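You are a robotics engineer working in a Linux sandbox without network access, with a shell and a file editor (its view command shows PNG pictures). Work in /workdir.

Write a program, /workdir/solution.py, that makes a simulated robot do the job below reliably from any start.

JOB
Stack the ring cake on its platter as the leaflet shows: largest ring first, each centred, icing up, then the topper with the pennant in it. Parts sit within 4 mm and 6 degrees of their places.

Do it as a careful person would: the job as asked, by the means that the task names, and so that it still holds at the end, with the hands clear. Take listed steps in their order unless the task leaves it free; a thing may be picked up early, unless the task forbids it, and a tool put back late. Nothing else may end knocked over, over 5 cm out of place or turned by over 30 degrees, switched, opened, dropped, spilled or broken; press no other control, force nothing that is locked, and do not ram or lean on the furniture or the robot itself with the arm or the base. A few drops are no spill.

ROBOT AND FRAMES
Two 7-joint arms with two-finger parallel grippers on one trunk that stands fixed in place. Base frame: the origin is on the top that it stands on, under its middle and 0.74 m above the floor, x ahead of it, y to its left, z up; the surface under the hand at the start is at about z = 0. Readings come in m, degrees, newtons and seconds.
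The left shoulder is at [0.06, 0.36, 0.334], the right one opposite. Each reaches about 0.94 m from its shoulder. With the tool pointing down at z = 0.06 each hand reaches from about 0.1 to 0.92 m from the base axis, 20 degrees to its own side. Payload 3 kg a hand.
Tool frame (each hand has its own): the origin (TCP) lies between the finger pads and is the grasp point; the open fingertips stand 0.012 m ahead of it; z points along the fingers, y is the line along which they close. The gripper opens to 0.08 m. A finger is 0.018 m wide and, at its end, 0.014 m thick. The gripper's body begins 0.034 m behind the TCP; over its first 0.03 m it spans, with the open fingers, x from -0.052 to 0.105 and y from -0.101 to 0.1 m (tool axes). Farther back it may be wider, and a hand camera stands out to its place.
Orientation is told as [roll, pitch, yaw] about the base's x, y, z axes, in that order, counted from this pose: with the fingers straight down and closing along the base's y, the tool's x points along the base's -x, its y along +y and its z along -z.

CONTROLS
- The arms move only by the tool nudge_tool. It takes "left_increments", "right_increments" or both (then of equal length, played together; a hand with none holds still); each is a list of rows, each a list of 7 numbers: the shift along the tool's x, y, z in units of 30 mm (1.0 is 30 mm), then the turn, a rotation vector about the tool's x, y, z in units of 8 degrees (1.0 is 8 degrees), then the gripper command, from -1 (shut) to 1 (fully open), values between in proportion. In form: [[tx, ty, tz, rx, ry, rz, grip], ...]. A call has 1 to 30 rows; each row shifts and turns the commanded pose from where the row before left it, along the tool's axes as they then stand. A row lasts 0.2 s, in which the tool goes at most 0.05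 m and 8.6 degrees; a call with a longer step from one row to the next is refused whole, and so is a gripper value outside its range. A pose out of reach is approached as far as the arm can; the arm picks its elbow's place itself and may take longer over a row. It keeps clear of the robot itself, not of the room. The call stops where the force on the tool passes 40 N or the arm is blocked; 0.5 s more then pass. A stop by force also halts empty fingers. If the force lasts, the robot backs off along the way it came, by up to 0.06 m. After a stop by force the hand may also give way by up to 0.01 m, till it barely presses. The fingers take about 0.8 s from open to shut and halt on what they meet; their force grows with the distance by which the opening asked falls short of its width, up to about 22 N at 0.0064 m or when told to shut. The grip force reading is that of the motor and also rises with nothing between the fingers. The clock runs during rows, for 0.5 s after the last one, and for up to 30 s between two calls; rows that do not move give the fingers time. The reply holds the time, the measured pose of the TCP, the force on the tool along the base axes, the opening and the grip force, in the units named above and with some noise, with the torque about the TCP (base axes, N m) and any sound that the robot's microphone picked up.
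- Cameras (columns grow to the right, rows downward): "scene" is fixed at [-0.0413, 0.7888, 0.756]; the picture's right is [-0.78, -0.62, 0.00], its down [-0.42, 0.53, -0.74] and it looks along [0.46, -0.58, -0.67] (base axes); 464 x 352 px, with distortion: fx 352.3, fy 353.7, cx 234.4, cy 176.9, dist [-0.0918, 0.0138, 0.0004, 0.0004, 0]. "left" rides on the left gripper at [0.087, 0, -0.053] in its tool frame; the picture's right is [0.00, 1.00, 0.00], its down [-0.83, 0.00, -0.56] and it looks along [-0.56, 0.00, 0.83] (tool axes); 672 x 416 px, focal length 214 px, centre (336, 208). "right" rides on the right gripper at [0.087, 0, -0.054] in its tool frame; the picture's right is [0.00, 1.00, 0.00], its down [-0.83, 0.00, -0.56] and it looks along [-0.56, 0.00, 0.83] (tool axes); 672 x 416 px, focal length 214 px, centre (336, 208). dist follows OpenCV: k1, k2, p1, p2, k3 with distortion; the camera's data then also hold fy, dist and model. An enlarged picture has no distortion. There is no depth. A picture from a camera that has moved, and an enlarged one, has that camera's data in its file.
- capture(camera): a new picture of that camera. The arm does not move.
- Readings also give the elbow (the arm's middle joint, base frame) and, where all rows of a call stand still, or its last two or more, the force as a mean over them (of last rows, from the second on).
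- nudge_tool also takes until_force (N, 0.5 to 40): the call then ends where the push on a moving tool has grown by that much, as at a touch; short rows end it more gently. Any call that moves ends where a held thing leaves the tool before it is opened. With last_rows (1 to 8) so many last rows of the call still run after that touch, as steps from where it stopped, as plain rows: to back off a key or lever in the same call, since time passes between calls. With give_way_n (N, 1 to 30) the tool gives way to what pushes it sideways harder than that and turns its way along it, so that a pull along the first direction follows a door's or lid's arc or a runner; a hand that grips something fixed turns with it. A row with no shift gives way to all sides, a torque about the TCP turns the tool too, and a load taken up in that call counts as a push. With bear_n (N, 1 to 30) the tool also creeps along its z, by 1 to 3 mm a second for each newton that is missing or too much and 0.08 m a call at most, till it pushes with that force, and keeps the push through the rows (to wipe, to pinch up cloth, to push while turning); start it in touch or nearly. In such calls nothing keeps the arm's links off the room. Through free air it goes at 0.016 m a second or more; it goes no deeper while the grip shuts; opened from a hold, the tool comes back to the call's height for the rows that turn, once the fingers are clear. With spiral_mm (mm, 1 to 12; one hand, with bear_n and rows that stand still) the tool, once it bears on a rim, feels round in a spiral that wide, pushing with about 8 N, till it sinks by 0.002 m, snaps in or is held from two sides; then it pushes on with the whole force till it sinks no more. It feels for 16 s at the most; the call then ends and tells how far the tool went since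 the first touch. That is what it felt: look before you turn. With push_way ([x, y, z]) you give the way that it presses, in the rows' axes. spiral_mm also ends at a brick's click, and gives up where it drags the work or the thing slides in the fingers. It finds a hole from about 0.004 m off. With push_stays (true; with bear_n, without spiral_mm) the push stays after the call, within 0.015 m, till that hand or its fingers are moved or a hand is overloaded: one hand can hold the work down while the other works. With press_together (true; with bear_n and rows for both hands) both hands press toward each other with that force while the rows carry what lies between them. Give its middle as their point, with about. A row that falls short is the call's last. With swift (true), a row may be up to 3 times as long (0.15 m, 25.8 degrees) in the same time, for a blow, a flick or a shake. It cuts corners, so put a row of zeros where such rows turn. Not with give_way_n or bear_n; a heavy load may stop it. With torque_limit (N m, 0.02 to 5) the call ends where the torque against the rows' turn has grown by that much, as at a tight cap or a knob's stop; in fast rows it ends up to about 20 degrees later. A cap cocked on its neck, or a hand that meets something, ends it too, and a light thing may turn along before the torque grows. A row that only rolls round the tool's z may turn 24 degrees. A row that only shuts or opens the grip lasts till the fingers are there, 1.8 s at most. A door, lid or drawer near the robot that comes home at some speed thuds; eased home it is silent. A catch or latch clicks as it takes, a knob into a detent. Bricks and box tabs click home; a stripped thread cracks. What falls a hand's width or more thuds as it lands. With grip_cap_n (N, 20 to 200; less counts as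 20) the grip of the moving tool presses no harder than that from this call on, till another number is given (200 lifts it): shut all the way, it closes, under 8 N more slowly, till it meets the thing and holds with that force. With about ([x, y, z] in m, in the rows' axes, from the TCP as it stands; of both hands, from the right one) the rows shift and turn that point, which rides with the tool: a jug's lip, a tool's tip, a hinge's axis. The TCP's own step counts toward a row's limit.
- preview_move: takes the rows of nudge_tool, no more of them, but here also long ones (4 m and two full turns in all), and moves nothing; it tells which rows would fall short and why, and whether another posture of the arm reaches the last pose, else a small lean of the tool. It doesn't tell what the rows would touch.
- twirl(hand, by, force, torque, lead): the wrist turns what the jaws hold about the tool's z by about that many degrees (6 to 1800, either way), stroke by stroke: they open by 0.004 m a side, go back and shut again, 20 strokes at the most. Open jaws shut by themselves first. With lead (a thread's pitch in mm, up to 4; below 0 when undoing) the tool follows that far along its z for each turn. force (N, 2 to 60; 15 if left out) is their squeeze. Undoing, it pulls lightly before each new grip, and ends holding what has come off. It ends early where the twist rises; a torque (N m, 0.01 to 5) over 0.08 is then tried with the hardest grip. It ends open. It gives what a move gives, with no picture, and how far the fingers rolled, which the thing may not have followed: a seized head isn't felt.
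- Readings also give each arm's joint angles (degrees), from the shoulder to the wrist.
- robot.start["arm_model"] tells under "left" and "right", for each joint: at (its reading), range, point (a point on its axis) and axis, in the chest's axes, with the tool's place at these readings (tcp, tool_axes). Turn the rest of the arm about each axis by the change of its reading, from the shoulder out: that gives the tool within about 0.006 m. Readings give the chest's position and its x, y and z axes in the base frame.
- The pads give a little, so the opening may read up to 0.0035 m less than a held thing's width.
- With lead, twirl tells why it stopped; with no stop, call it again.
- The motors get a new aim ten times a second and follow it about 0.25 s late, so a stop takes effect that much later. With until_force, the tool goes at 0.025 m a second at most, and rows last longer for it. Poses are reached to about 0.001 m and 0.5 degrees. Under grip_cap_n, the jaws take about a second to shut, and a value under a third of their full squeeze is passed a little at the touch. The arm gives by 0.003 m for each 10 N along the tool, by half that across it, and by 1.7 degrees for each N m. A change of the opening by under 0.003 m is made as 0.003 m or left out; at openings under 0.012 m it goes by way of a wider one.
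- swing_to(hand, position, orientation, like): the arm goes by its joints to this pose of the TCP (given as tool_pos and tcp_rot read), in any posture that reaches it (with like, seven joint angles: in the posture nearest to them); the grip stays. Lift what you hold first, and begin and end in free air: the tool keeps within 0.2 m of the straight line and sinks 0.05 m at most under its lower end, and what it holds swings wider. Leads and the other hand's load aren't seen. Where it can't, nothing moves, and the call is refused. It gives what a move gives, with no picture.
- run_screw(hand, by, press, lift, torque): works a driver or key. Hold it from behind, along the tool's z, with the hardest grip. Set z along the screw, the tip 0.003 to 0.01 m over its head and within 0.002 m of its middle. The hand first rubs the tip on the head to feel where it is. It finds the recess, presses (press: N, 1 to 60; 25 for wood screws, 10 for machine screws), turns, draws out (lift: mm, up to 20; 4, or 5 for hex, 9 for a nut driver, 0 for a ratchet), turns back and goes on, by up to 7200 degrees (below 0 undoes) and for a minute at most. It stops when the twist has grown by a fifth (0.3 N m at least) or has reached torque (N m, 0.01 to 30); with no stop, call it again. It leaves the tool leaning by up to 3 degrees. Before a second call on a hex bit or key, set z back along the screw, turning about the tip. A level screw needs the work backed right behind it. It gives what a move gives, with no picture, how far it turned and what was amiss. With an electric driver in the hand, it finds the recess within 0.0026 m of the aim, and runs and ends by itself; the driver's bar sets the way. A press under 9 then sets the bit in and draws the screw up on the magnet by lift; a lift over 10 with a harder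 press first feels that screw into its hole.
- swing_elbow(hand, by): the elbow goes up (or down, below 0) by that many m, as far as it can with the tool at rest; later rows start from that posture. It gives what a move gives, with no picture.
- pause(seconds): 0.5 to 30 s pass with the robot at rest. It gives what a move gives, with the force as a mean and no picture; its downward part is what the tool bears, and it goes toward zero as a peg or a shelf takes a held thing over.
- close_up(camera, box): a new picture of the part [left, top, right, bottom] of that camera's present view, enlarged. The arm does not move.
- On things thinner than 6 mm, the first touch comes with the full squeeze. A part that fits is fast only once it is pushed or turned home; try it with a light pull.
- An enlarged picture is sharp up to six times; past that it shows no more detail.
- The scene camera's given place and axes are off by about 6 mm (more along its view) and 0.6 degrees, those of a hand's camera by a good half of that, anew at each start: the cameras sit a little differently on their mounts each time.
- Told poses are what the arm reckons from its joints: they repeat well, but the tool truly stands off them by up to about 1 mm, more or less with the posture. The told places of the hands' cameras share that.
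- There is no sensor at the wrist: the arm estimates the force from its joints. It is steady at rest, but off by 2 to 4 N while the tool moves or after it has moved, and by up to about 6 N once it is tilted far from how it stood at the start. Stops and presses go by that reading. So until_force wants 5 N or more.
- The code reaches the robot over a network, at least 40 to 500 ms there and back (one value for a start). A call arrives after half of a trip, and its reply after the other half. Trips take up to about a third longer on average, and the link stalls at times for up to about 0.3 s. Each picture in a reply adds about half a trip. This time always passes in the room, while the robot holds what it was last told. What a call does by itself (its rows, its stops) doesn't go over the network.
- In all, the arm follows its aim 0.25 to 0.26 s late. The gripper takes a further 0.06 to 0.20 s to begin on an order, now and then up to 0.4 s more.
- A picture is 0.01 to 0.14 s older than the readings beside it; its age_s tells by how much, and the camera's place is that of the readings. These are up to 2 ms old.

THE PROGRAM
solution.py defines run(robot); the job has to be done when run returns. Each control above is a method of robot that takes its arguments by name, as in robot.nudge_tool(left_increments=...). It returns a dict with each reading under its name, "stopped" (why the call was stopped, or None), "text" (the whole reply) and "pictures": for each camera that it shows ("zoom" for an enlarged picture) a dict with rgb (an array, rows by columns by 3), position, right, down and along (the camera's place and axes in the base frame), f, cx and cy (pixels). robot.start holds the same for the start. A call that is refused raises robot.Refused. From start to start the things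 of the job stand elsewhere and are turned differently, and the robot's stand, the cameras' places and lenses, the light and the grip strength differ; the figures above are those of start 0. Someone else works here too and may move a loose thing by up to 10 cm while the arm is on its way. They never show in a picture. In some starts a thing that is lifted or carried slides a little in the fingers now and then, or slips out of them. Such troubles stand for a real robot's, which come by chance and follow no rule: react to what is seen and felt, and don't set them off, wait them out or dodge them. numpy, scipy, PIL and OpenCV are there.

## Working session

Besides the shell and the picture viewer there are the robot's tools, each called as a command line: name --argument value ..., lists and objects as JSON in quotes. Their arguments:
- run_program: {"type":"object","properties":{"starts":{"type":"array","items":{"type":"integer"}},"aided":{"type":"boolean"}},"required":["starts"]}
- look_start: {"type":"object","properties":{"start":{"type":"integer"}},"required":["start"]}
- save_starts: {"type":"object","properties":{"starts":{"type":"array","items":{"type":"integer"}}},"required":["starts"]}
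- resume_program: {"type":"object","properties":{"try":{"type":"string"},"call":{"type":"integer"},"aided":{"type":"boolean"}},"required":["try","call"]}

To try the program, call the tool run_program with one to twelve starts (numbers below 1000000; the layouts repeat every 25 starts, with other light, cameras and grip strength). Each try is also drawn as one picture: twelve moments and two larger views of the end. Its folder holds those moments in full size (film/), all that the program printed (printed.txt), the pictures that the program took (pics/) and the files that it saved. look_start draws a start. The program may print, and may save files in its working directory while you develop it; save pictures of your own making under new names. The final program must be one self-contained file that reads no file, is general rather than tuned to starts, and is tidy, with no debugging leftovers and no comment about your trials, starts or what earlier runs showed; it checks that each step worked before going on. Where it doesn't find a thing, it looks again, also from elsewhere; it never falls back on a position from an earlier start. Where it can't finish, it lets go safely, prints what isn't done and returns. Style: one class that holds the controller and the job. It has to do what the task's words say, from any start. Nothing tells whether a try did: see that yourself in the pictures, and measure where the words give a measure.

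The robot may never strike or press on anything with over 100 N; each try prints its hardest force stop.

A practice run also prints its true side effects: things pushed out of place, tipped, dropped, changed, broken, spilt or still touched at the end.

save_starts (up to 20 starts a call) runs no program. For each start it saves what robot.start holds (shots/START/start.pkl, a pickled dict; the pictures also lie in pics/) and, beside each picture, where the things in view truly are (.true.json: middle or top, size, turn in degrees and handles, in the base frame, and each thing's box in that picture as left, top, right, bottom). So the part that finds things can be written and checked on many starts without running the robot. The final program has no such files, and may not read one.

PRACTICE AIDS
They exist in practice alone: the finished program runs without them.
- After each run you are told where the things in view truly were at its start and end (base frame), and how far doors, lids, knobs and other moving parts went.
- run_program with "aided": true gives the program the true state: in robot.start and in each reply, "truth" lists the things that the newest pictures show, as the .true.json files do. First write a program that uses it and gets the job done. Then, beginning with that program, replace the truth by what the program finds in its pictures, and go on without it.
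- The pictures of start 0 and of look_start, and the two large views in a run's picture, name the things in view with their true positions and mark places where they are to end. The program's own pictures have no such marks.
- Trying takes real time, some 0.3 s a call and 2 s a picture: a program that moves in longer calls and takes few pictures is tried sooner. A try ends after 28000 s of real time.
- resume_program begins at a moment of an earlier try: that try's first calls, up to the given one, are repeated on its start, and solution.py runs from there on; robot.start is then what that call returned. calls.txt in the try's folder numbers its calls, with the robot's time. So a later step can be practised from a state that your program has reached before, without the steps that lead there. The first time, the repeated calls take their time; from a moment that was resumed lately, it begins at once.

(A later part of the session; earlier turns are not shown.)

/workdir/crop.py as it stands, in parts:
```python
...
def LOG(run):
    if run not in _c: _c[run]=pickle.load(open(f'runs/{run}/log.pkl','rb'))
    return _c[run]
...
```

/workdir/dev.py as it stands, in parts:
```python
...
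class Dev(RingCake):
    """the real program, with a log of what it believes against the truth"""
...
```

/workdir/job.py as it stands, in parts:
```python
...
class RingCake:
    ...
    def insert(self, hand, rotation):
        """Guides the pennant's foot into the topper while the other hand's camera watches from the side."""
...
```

resume_program --try "061_start236" --call 482 --aided true

```text
start 236: the program ran to its end; ended at 1153 s after 184 calls; force stops 0; side effects: none; picture: runs/063_start236/film.png
truly, at the start (base frame, m): almond cake ring middle [0.44, -0.255, 0.012], turned -90.0 degrees; almond cake ring middle [0.445, -0.075, 0.012], turned -90.0 degrees; almond cake ring middle [0.45, 0.445, 0.012], turned -90.0 degrees; almond cake ring middle [0.285, 0.005, 0.012], turned -90.0 degrees; almond cake ring middle [0.31, 0.385, 0.012], turned -90.0 degrees; almond cake ring middle [0.295, -0.14, 0.012], turned -90.0 degrees; almond cake ring middle [0.29, -0.275, 0.012], turned -90.0 degrees; almond cake ring middle [0.47, 0.07, 0.012], turned -90.0 degrees; almond cake ring middle [0.465, 0.31, 0.012], turned -90.0 degrees; almond cake ring middle [0.33, 0.498, 0.012], turned -90.0 degrees; almond cake ring middle [0.44, -0.255, 0.012], turned -90.0 degrees; striped cake topper middle [0.485, 0.225, 0.029], turned -90.0 degrees; cake pennant middle [0.485, 0.14, 0.046], turned -90.0 degrees; ring cake leaflet middle [0.63, 0.095, 0.133], turned -90.0 degrees; cake platter middle [0.3, 0.2, 0.015], turned -90.0 degrees; pastry board middle [0.36, 0.095, 0.013], turned -90.0 degrees
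truly, at the end (base frame, m): almond cake ring middle [0.299, 0.2, 0.032], turned -30.0 degrees; almond cake ring middle [0.3, 0.199, 0.045], turned -45.0 degrees; almond cake ring middle [0.3, 0.201, 0.058], turned -150.0 degrees; almond cake ring middle [0.3, 0.2, 0.071], turned -75.0 degrees; almond cake ring middle [0.3, 0.199, 0.084], turned -120.0 degrees; almond cake ring middle [0.301, 0.2, 0.097], turned -74.0 degrees; almond cake ring middle [0.301, 0.2, 0.11], turned -59.0 degrees; almond cake ring middle [0.301, 0.2, 0.123], turned -75.0 degrees; almond cake ring middle [0.3, 0.2, 0.136], turned -121.0 degrees; almond cake ring middle [0.299, 0.201, 0.149], turned -136.0 degrees; almond cake ring middle [0.301, 0.199, 0.162], turned -35.0 degrees; striped cake topper middle [0.301, 0.199, 0.178], turned -82.0 degrees; cake pennant middle [0.301, 0.18, 0.216], turned -90.0 degrees
```

```bash
cd /workdir; cp job_v9.py solution.py; for d in runs/063_*; do echo == $d; grep -v "^   \(see\|ZOOM\|HOLE\|TURN\)" $d/out.txt | cut -c1-150; done
```

```text
== runs/063_start236
NO CASE 810.7
   check topper FAIL -8.9,2.4,0.0 true -8.0,2.0,142.0 0 823.0
PLAN topper ('right', ([0.292, 0.202, 0.188], 30, 10), ([0.486, 0.225, 0.038], 30, 10)) 823.0 6
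   grip 0.017 0.022 29.7 z 0.1877 
   held topper 0.77 d -0.6,-0.2,-0.0 err -0.2,-0.1,1.6 tilt 0.7/0 0.0222 29.9
   SPOT topper True 0.81 0.4,0.5,-0.0 27
   check topper FAIL 184.2,24.6,-150.0 true 185.0,24.0,-7.0 0 864.6
   check 50 FAIL -8.6,1.9,0.0 true -8.0,2.0,130.4 0 870.8
PLAN 50 ('right', ([0.292, 0.202, 0.168], 100, 0), ([0.441, -0.255, 0.019], 40, 0)) 870.8 31
   ! 892.9 nudge_tool stopped in row 2 (right hand): the held thing left the tool; the commanded pose is now the measured one None 
   grip 0.0432 0.0432 1.8 z 0.1689 
   held 50 0.45 d 0.0,0.0,0.0 err 0.1,-0.0,0.4 tilt 0.0/0 0.0432 2.7
   SPOT 50 True 1.00 1.5,-0.1,-0.4 55
   check 50 FAIL 141.8,-456.4,-150.0 true 141.0,-456.0,-19.6 0 917.7
   check 60  -1.1,0.7,0.0 true -1.0,1.0,117.4 0 924.2
PLAN 50 ('right', ([0.443, -0.255, 0.02], 40, 10), ([0.301, 0.201, 0.17], 100, 10)) 936.7 70
   ! 952.8 nudge_tool stopped in row 2 (right hand): the held thing left the tool; the commanded pose is now the measured one None 
   grip 0.0456 0.0456 3.2 z 0.02 
   held 50 0.96 d 0.0,0.0,0.0 err 0.5,1.1,1.5 tilt 0.0/0 0.0462 4.2
   check 50  1.3,-1.3,0.0 true 2.0,-1.0,130.4 0 977.0
PLAN topper ('right', ([0.485, 0.225, 0.038], 30, 0), ([0.302, 0.199, 0.188], 30, 0)) 977.0 94
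   grip 0.017 0.0222 30.1 z 0.0381 
   held topper 0.77 d -0.0,-0.2,0.0 err 0.3,0.3,-0.1 tilt 0.1/0 0.0222 29.7
   held topper 0.76 d 0.4,-0.1,0.0 err -0.1,0.1,0.0 tilt 0.1/0 0.0222 30.2
   check topper  -0.2,0.5,0.0 true 1.0,-1.0,142.0 0 1010.8
PLAN pennant ('right', ([0.485, 0.159, 0.075], 90, 0), ([0.302, 0.2, 0.244], 90, 0)) 1010.8 115
   ! 1023.8 nudge_tool stopped in row 5 (right hand): the force on the tool changed by as much as was asked; the commanded pose now l None 
   SHORT 14.3 [1.4, -0.7, 0.4]
   SPOT pennant False 0.73 [0.485, 0.139, 0.046] tilt 3 yaw -90.0 131
   SPOT pennant True 0.64 4.1,-0.1,1.0 137
   SPOT pennant True 0.54 -0.4,-2.0,1.0 145
   check pennant FAIL 183.0,-44.0,-169.0 true 185.0,-42.5,-22.0 3 1073.7
   check topper  0.4,0.4,0.0 true 1.0,-1.0,142.0 0 1089.5
PLAN pennant ('right', ([0.485, 0.156, 0.075], 90, 0), ([0.302, 0.2, 0.244], 90, 0)) 1089.5 149
   grip 0.0 0.006 29.7 z 0.0751 
   sight 0.93 ('1.4,2.9,21.7', [0.3, -3.4], '0.7,0.2,0.3', 'yaw -84', -84.0, 4)
   sight 0.88 ('0.3,-1.2,2.7', [-0.2, 0.0], '0.7,0.8,-0.5', 'yaw -89', -90.0, 0)
   sight 0.89 ('0.2,-0.1,2.8', [-0.3, 0.1], '0.7,0.6,-0.2', 'yaw -90', -90.0, 0)
   sight 0.69 ('0.1,-0.4,-26.1', [-0.7, -1.1], '0.6,0.6,-0.0', 'yaw -89', -90.0, 2)
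   check pennant  0.2,-0.2,-0.1 true 1.0,-1.5,148.0 2 1134.1
The cake is stacked, with topper and pennant.
END 150:-1,0 140:0,-1 130:0,1 120:0,0 110:0,-1 100:1,0 90:1,0 80:1,0 70:0,0 60:-1,1 50:1,-1 topper:1,-1 pennant:1,-2 1151.8
```

```bash
cd /workdir; sed -n '/^PLAN pennant/,/check pennant/p' runs/063_start236/out.txt | head -8 | cut -c1-150; python - <<'E'
from crop import *
L=LOG('063_start236')
for i in range(116,127):
    e=L[i]; r=e['last']; print(i,e['m'],r['time'],r['right_tool_pos'],r['right_tcp_rot'],r['right_wrist_force'],r['right_gripper_width'],r['right_joint angles'],e['T']['pennant']['centre'],e['T']['topper']['centre'],e['T'][50]['centre'])
print('second')
for i in range(150,162):
    e=L[i]; r=e['last']
    if r['right_tool_pos'][2]<.11: print(i,e['m'],r['right_tool_pos'],r['right_tcp_rot'],r['right_wrist_force'],r['right_joint angles'])
E
grep -h "SHORT" runs/05[0-7]*/out.txt runs/060*/out.txt | head
```

```text
PLAN pennant ('right', ([0.485, 0.159, 0.075], 90, 0), ([0.302, 0.2, 0.244], 90, 0)) 1010.8 115
   see pennant 0.82 0.5,1.7,1.0 
   see pennant 0.88 0.6,1.9,1.0 
   ! 1023.8 nudge_tool stopped in row 5 (right hand): the force on the tool changed by as much as was asked; the commanded pose now l None 
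   SHORT 14.3 [1.4, -0.7, 0.4]
   SPOT pennant False 0.73 [0.485, 0.139, 0.046] tilt 3 yaw -90.0 131
   SPOT pennant True 0.64 4.1,-0.1,1.0 137
   SPOT pennant True 0.54 -0.4,-2.0,1.0 145
116 nudge_tool 1013.2 [0.3628, 0.2156, 0.3196] [-0.3, 19.9, 14.8] [-2.1, -0.3, -0.8] 0.0242 [49.6, 29.1, 11.2, 78.5, 8.4, 87.2, 43.9] [0.485, 0.139, 0.046] [0.301, 0.199, 0.178] [0.301, 0.199, 0.162]
117 swing_to 1016.2 [0.4851, 0.1588, 0.32] [0.0, 0.0, 90.2] [-0.5, 1.7, -1.3] 0.0242 [48.2, 22.3, 2.9, 89.9, -1.2, 67.9, -38.9] [0.485, 0.139, 0.046] [0.301, 0.199, 0.178] [0.301, 0.199, 0.162]
118 nudge_tool 1018.2 [0.4851, 0.1591, 0.1499] [0.1, 0.0, 90.1] [-1.2, 1.8, -0.6] 0.0242 [49.5, 33.3, 1.3, 98.6, -0.9, 48.1, -38.9] [0.485, 0.139, 0.046] [0.301, 0.199, 0.178] [0.301, 0.199, 0.162]
119 close_up 1018.2 [0.4851, 0.1591, 0.1499] [0.1, 0.0, 90.1] [-1.2, 1.8, -0.6] 0.0242 [49.5, 33.3, 1.3, 98.6, -0.9, 48.1, -38.9] [0.485, 0.139, 0.046] [0.301, 0.199, 0.178] [0.301, 0.199, 0.162]
120 nudge_tool 1020.2 [0.485, 0.1594, 0.1052] [-0.3, 0.0, 90.2] [-0.6, -1.3, 0.7] 0.0242 [49.5, 37.6, 1.4, 98.9, -1.5, 43.3, -38.4] [0.485, 0.139, 0.046] [0.301, 0.199, 0.178] [0.301, 0.199, 0.162]
121 close_up 1020.2 [0.485, 0.1594, 0.1052] [-0.3, 0.0, 90.2] [-0.6, -1.3, 0.7] 0.0242 [49.5, 37.6, 1.4, 98.9, -1.5, 43.3, -38.4] [0.485, 0.139, 0.046] [0.301, 0.199, 0.178] [0.301, 0.199, 0.162]
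122 nudge_tool 1021.9 [0.485, 0.1596, 0.0995] [-0.3, 0.0, 90.1] [2.2, -1.8, -0.6] 0.0242 [49.5, 38.3, 1.4, 98.8, -1.6, 42.8, -38.4] [0.485, 0.139, 0.046] [0.301, 0.199, 0.178] [0.301, 0.199, 0.162]
123 nudge_tool 1023.8 [0.4847, 0.1591, 0.0893] [-0.3, 0.0, 90.1] [1.4, -0.7, 0.4] 0.0242 [49.4, 39.3, 1.4, 98.7, -1.7, 41.8, -38.3] [0.485, 0.139, 0.046] [0.301, 0.199, 0.178] [0.301, 0.199, 0.162]
124 nudge_tool 1025.5 [0.4846, 0.1592, 0.0892] [-0.5, 0.4, 90.1] [0.1, -0.6, -0.1] 0.0392 [49.8, 39.4, 1.2, 98.5, -2.1, 42.2, -37.9] [0.485, 0.139, 0.046] [0.301, 0.199, 0.178] [0.301, 0.199, 0.162]
125 nudge_tool 1027.2 [0.4848, 0.1593, 0.1296] [-0.5, 0.4, 90.1] [-1.6, 0.6, 1.5] 0.0392 [49.5, 35.3, 1.5, 98.7, -2.2, 46.0, -37.9] [0.485, 0.139, 0.046] [0.301, 0.199, 0.178] [0.301, 0.199, 0.162]
126 nudge_tool 1028.9 [0.4835, 0.16, 0.3211] [-0.7, 0.2, 90.2] [-2.0, -0.6, 0.2] 0.0392 [48.2, 22.0, 3.4, 90.2, -2.1, 67.5, -38.1] [0.485, 0.139, 0.046] [0.301, 0.199, 0.178] [0.301, 0.199, 0.162]
second
154 nudge_tool [0.4856, 0.1565, 0.1052] [0.4, 0.2, 89.8] [-0.7, 0.8, -0.1] [49.8, 37.6, 0.7, 98.8, -0.4, 44.0, -39.2]
155 close_up [0.4856, 0.1565, 0.1052] [0.4, 0.2, 89.8] [-0.7, 0.8, -0.1] [49.8, 37.6, 0.7, 98.8, -0.4, 44.0, -39.2]
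156 nudge_tool [0.4852, 0.158, 0.0991] [-0.3, 0.4, 89.9] [1.4, 0.1, 0.2] [50.4, 38.3, 0.3, 98.8, -1.0, 43.1, -38.4]
157 nudge_tool [0.4849, 0.1573, 0.075] [-0.3, 0.4, 89.9] [1.1, 1.1, 0.6] [50.2, 40.8, 0.5, 98.4, -1.2, 40.9, -38.3]
158 nudge_tool [0.4849, 0.1573, 0.0751] [-0.3, 0.4, 89.9] [1.5, 0.8, -0.9] [50.2, 40.8, 0.5, 98.4, -1.2, 40.9, -38.3]
159 nudge_tool [0.4854, 0.1575, 0.1047] [-0.3, 0.4, 89.8] [-0.9, 0.0, -0.6] [50.0, 37.6, 0.7, 98.9, -1.3, 43.6, -38.3]
   SHORT 6.3 [0.5, 1.3, -0.3]
   SHORT 6.7 [-0.8, 0.8, -0.4]
   SHORT 4.7 [-0.8, 1.8, -3.2]
   SHORT 4.5 [-0.2, 0.9, -0.7]
   SHORT 6.5 [-0.7, -0.8, -0.8]
   SHORT 5.6 [0.4, 1.0, -2.4]
   SHORT 3.7 [-0.5, -0.5, -0.8]
```

```bash
cd /workdir; cat > stub.sh <<'E'
cat > /workdir/solution.py <<F
import sys; sys.path.insert(0,"/workdir")
import dev
def run(robot):
    dev.Dev.at=$1
    dev.run(robot,{'pennant':1},[('060_start236',459,'pennant'),('060_start234',421,'pennant')])
F
E
sh stub.sh 1
```

```text
(no output)
```

resume_program --try "060_start236" --call 459 --aided true

```text
start 236: the program ran to its end; ended at 965 s after 99 calls; force stops 0; side effects: none; picture: runs/064_start236/film.png
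truly, at the start (base frame, m): almond cake ring middle [0.44, -0.255, 0.012], turned -90.0 degrees; almond cake ring middle [0.445, -0.075, 0.012], turned -90.0 degrees; almond cake ring middle [0.45, 0.445, 0.012], turned -90.0 degrees; almond cake ring middle [0.285, 0.005, 0.012], turned -90.0 degrees; almond cake ring middle [0.31, 0.385, 0.012], turned -90.0 degrees; almond cake ring middle [0.295, -0.14, 0.012], turned -90.0 degrees; almond cake ring middle [0.29, -0.275, 0.012], turned -90.0 degrees; almond cake ring middle [0.47, 0.07, 0.012], turned -90.0 degrees; almond cake ring middle [0.465, 0.31, 0.012], turned -90.0 degrees; almond cake ring middle [0.33, 0.498, 0.012], turned -90.0 degrees; almond cake ring middle [0.44, -0.255, 0.012], turned -90.0 degrees; striped cake topper middle [0.485, 0.225, 0.029], turned -90.0 degrees; cake pennant middle [0.485, 0.14, 0.046], turned -90.0 degrees; ring cake leaflet middle [0.63, 0.095, 0.133], turned -90.0 degrees; cake platter middle [0.3, 0.2, 0.015], turned -90.0 degrees; pastry board middle [0.36, 0.095, 0.013], turned -90.0 degrees
truly, at the end (base frame, m): almond cake ring middle [0.299, 0.2, 0.032], turned -30.0 degrees; almond cake ring middle [0.3, 0.199, 0.045], turned -45.0 degrees; almond cake ring middle [0.299, 0.201, 0.058], turned -150.0 degrees; almond cake ring middle [0.3, 0.2, 0.071], turned -75.0 degrees; almond cake ring middle [0.3, 0.199, 0.084], turned -120.0 degrees; almond cake ring middle [0.3, 0.199, 0.097], turned -75.0 degrees; almond cake ring middle [0.301, 0.2, 0.11], turned -59.0 degrees; almond cake ring middle [0.301, 0.2, 0.123], turned -75.0 degrees; almond cake ring middle [0.3, 0.2, 0.136], turned -121.0 degrees; almond cake ring middle [0.3, 0.2, 0.149],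 turned -136.0 degrees; almond cake ring middle [0.301, 0.199, 0.162], turned -31.0 degrees; striped cake topper middle [0.3, 0.199, 0.178], turned -83.0 degrees; cake pennant middle [0.3, 0.179, 0.215], turned -91.0 degrees
```

```bash
cd /workdir; sh stub.sh 4
```

```text
(no output)
```

resume_program --try "060_start234" --call 421 --aided true

```text
start 234: the program ran to its end; ended at 1123 s after 214 calls; force stops 0; side effects: none; picture: runs/065_start234/film.png
truly, at the start (base frame, m): almond cake ring middle [0.44, -0.255, 0.012], turned -90.0 degrees; almond cake ring middle [0.445, -0.075, 0.012], turned -90.0 degrees; almond cake ring middle [0.51, 0.436, 0.012], turned 178.0 degrees; almond cake ring middle [0.285, 0.005, 0.012], turned -90.0 degrees; almond cake ring middle [0.31, 0.385, 0.012], turned -90.0 degrees; almond cake ring middle [0.295, -0.14, 0.012], turned -90.0 degrees; almond cake ring middle [0.29, -0.275, 0.012], turned -90.0 degrees; almond cake ring middle [0.47, 0.07, 0.012], turned -90.0 degrees; almond cake ring middle [0.465, 0.31, 0.012], turned -90.0 degrees; almond cake ring middle [0.33, 0.498, 0.012], turned -90.0 degrees; almond cake ring middle [0.44, -0.255, 0.012], turned -90.0 degrees; striped cake topper middle [0.485, 0.225, 0.029], turned -90.0 degrees; cake pennant middle [0.485, 0.14, 0.046], turned -90.0 degrees; ring cake leaflet middle [0.63, 0.095, 0.133], turned -90.0 degrees; cake platter middle [0.3, 0.2, 0.015], turned -90.0 degrees
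truly, at the end (base frame, m): almond cake ring middle [0.299, 0.199, 0.032], turned -30.0 degrees; almond cake ring middle [0.3, 0.199, 0.045], turned -45.0 degrees; almond cake ring middle [0.3, 0.201, 0.058], turned 119.0 degrees; almond cake ring middle [0.3, 0.2, 0.071], turned -76.0 degrees; almond cake ring middle [0.299, 0.201, 0.084], turned -121.0 degrees; almond cake ring middle [0.3, 0.199, 0.097], turned -76.0 degrees; almond cake ring middle [0.301, 0.199, 0.11], turned -60.0 degrees; almond cake ring middle [0.301, 0.2, 0.123], turned -76.0 degrees; almond cake ring middle [0.301, 0.2, 0.136], turned -122.0 degrees; almond cake ring middle [0.3, 0.2, 0.149], turned -138.0 degrees; almond cake ring middle [0.3, 0.2, 0.162], turned -34.0 degrees; striped cake topper middle [0.3, 0.2, 0.178], turned -83.0 degrees; cake pennant middle [0.317, 0.21, 0.216], turned 31.0 degrees
```

```bash
cd /workdir; cp job_v9.py solution.py; for d in runs/06[45]_*; do echo == $d; grep -v "^   \(see\|ZOOM\|HOLE\|TURN\|grip\|!.*as was asked\)" $d/out.txt | cut -c1-140; done
```

```text
== runs/064_start236
   SPOT pennant False 0.77 [0.485, 0.14, 0.046] tilt 3 yaw -90.0 6
   SPOT pennant True 0.70 5.2,-0.2,1.0 12
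   SPOT pennant True 0.61 0.7,-1.2,1.0 20
   check pennant FAIL 184.6,-42.5,-169.0 true 185.0,-41.5,-22.0 3 798.3
PLAN pennant ('right', ([0.486, 0.157, 0.075], 90, 0), ([0.301, 0.2, 0.244], 90, 0)) 798.3 20
   INJECT pennant [0.4717, 0.162, 0.1322] call 31
   LOST pennant [0.472, 0.1623, 0.1726] 844.4
   SPOT pennant False 0.60 [0.489, 0.14, 0.046] tilt 5 yaw -75.0 49
   SPOT pennant True 0.57 -3.7,-2.9,2.0 55
   SPOT pennant True 0.60 -5.8,-3.5,2.0 63
   check pennant FAIL 182.2,-44.8,-169.0 true 189.0,-41.5,-23.0 5 890.5
   check topper  0.6,0.2,0.0 true 1.0,0.0,142.0 0 906.5
PLAN pennant ('right', ([0.483, 0.155, 0.075], 120, 0), ([0.302, 0.2, 0.244], 90, 0)) 906.5 67
   sight 0.93 ('1.7,2.8,20.7', [-0.6, -2.6], '-0.2,0.1,0.2', 'yaw -104', -105.0, 3)
   sight 0.89 ('0.4,-0.6,2.8', [-0.1, -0.3], '0.2,0.5,-0.1', 'yaw -91', -91.0, 0)
   sight 0.65 ('-0.1,-0.0,-25.9', [-0.2, -1.7], '0.9,0.2,-0.2', 'yaw -91', -91.0, 2)
   check pennant  -0.0,0.2,0.1 true 0.0,-2.5,148.0 2 946.1
The cake is stacked, with topper and pennant.
END 150:-1,0 140:0,-1 130:-1,1 120:0,0 110:0,-1 100:0,-1 90:1,0 80:1,0 70:0,0 60:0,0 50:1,-1 topper:0,-1 pennant:0,-3 963.9
== runs/065_start234
   SPOT pennant False 0.57 [0.485, 0.14, 0.046] tilt 3 yaw -90.0 6
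   SPOT pennant True 0.57 3.4,0.0,1.0 12
   SPOT pennant True 0.54 0.0,-1.1,1.0 20
   check pennant FAIL 185.8,-42.7,-169.0 true 185.0,-41.5,-22.0 3 719.0
PLAN pennant ('right', ([0.485, 0.157, 0.075], 90, 0), ([0.299, 0.2, 0.244], 90, 0)) 719.0 20
   ! 748.2 nudge_tool None thud 
   INJECT pennant [0.4312, 0.1698, 0.1851] call 31
   LOST pennant [0.4316, 0.1701, 0.2252] 765.3
   SPOT pennant True 0.99 FALLEN mid [0.452, 0.103, 0.008] tilt 91 head -47 | [0.453, 0.102, 0.007] tilt 89 yaw -136.0 49
   SPOT pennant True 0.99 FALLEN mid [0.452, 0.103, 0.008] tilt 89 head -46 | [0.453, 0.102, 0.007] tilt 89 yaw -136.0 57
   check pennant FAIL 137.3,-53.9,-164.7 true 153.0,-79.5,-25.0 89 791.8
   check topper  -0.3,0.2,0.0 true -1.0,0.0,142.0 0 807.6
PLAN pennant ('right', ([0.469, 0.112, 0.021], -46, 15), ([0.305, 0.191, 0.22], 120, 75)) 807.6 61
   SHORT 4.2 [-0.6, -0.1, 1.5]
   REFUSED swing_to {'hand': 'right', 'position': [0.3048103534425094, 0.19107234358880526, 0.42000000000000004], 'orientation': [0.03226936
   REFUSED swing_to {'hand': 'right', 'position': [0.3048103534425094, 0.19107234358880526, 0.42000000000000004], 'orientation': [0.03226936
   REFUSED swing_to {'hand': 'right', 'position': [0.3048103534425094, 0.19107234358880526, 0.42000000000000004], 'orientation': [0.03226936
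   SPOT platter True 0.82 -0.6,0.6,0.0 85
   SPOT pennant True 1.00 FALLEN mid [0.453, 0.102, 0.008] tilt 92 head -47 | [0.454, 0.102, 0.007] tilt 89 yaw -136.0 91
   SPOT pennant True 0.98 FALLEN mid [0.453, 0.102, 0.008] tilt 90 head -47 | [0.454, 0.102, 0.007] tilt 89 yaw -136.0 99
   check pennant FAIL 138.5,-55.3,-163.5 true 154.0,-79.5,-25.0 89 889.6
   check topper  -0.1,0.1,0.0 true -1.0,0.0,142.0 0 905.1
PLAN pennant ('right', ([0.47, 0.111, 0.021], -47, 16), ([0.305, 0.19, 0.22], 120, 75)) 905.1 103
   SHORT 3.7 [-0.3, -1.5, 0.0]
   ! 929.7 nudge_tool None thud 
   INJECT pennant [0.4691, 0.1096, 0.2758] call 115
   LOST pennant [0.4687, 0.1096, 0.3153] 946.8
   SPOT pennant True 1.00 FALLEN mid [0.452, 0.105, 0.008] tilt 90 head -59 | [0.452, 0.104, 0.007] tilt 89 yaw -148.0 131
   SPOT pennant True 0.97 FALLEN mid [0.452, 0.104, 0.009] tilt 91 head -59 | [0.452, 0.104, 0.007] tilt 89 yaw -148.0 139
   check pennant FAIL 146.2,-49.6,-162.8 true 152.0,-77.5,-25.0 89 968.3
   check topper  -0.2,0.1,0.0 true 0.0,0.0,142.0 0 983.8
PLAN pennant None 983.8 143
DETOUR pennant ('right', ([0.468, 0.113, 0.019], 131, 0), ([0.359, -0.055, 0.019], -5, 0)) 983.8 143
   SHORT 3.3 [-1.0, -0.8, 2.1]
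   SHORT 2.6 [-0.1, -1.8, 0.2]
   SPOT pennant True 1.00 FALLEN mid [0.365, -0.037, 0.009] tilt 89 head 175 | [0.366, -0.037, 0.007] tilt 89 yaw 85.0 162
   SPOT pennant True 0.99 FALLEN mid [0.365, -0.037, 0.008] tilt 90 head 175 | [0.366, -0.037, 0.007] tilt 89 yaw 85.0 170
   check pennant FAIL 106.6,-259.2,-164.5 true 66.0,-218.5,-25.0 89 1037.3
   check topper  -0.6,0.0,0.0 true 0.0,0.0,142.0 0 1054.4
PLAN pennant ('right', ([0.359, -0.054, 0.021], 175, 15), ([0.305, 0.19, 0.22], 120, 75)) 1054.4 174
   SHORT 4.1 [-1.9, -0.8, 0.7]
   sight 0.97 ('1.6,-3.5,23.5', [-0.4, 1.3], '-0.6,-0.4,0.0', 'yaw 33', 31.0, 2)
   sight 0.91 ('-0.7,-0.7,2.7', [-0.3, 0.9], '-0.7,-0.1,-0.0', 'yaw 31', 31.0, 1)
   sight 0.90 ('-0.2,-0.5,2.6', [-0.3, 0.4], '-0.9,-0.1,-0.1', 'yaw 31', 31.0, 0)
   sight 0.76 ('-0.1,-0.4,-26.0', [1.2, 0.5], '-0.8,-0.3,-0.1', 'yaw 29', 31.0, 1)
   check pennant  -0.0,-0.1,-0.0 true 17.0,28.5,148.0 1 1105.2
The cake is stacked, with topper and pennant.
END 150:-1,-1 140:0,-1 130:0,1 120:0,0 110:-1,1 100:0,-1 90:1,-1 80:1,0 70:1,0 60:0,0 50:0,0 topper:0,0 pennant:17,28 1122.6
```

```bash
cd /workdir && ls && cmp solution.py job_v9.py && wc -l job.py && awk 'length>120' job.py | head; grep -n -i "refus" runs/065_start234/*.txt | head -20
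```

```text
__pycache__
aid1.py
an11.py
an12.py
calls.py
col.py
crop.py
d0.pkl
dev.py
dev0.py
dev_v1.py
e.py
e1.py
ed.py
edit1.py
exp.py
exp2.py
exp3.py
exp4.py
exp5.py
exp6.py
exp7.py
exp8.py
fake.py
ik.py
job.py
job_old.py
job_v1.py
job_v10a.py
job_v2.py
job_v3.py
job_v4.py
job_v5.py
job_v6.py
job_v7.py
job_v8.py
job_v9.py
job_v9_backup.py
lay.py
m0.npy
m0.png
m1.png
m1s.png
meas.py
meas2.py
mon.py
mont.py
off.py
pics
pv.py
rel.py
rep.sh
runs
shots
skew.py
slips.py
solution.py
solution_fallback.py
start0
stub.py
stub.sh
stub_resume.py
t1.py
t10.py
t11.py
t12.py
t13.py
t14.py
t15.py
t16.py
t17.py
t18.py
t19.py
t2.py
t20.py
t21.py
t22.py
t23.py
t24.py
t25.py
t26.py
t27.py
t28.py
t29.py
t3.py
t30.py
t31.py
t32.py
t33.py
t34.py
t35.py
t36.py
t37.py
t38.py
t39.pkl
t39.py
t4.py
t40.py
t41.py
t42.py
t43.py
t44.py
t45.py
t46.py
t47.py
t48.py
t5.py
t6.py
t60.py
t61.py
t62.py
t63.py
t64.py
t65.py
t66.py
t67.py
t68.py
t7.py
t8.py
t9.py
v223.png
v228.png
v236.png
vis.py
vmark.png
vrest.png
vw.py
1307 job.py
runs/065_start234/out.txt:24:   REFUSED swing_to {'hand': 'right', 'position': [0.3048103534425094, 0.19107234358880526, 0.42000000000000004], 'orientation': [0.03226936460667774, -75.13559551009894, 119.96882030448461], 'like': [47.595147348117706, 0.0, 0.0, 120.0, 100.0, 60.0, -140.0]} it found no way there; nothing moved
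runs/065_start234/out.txt:25:   REFUSED swing_to {'hand': 'right', 'position': [0.3048103534425094, 0.19107234358880526, 0.42000000000000004], 'orientation': [0.03226936460667774, -75.13559551009894, 119.96882030448461], 'like': [47.595147348117706, 0.0, 0.0, 120.0, 100.0, 60.0, -140.0]} it found no way there; nothing moved
runs/065_start234/out.txt:26:   REFUSED swing_to {'hand': 'right', 'position': [0.3048103534425094, 0.19107234358880526, 0.42000000000000004], 'orientation': [0.03226936460667774, -75.13559551009894, 119.96882030448461], 'like': [47.595147348117706, 0.0, 0.0, 120.0, 100.0, 60.0, -140.0]} it found no way there; nothing moved
```

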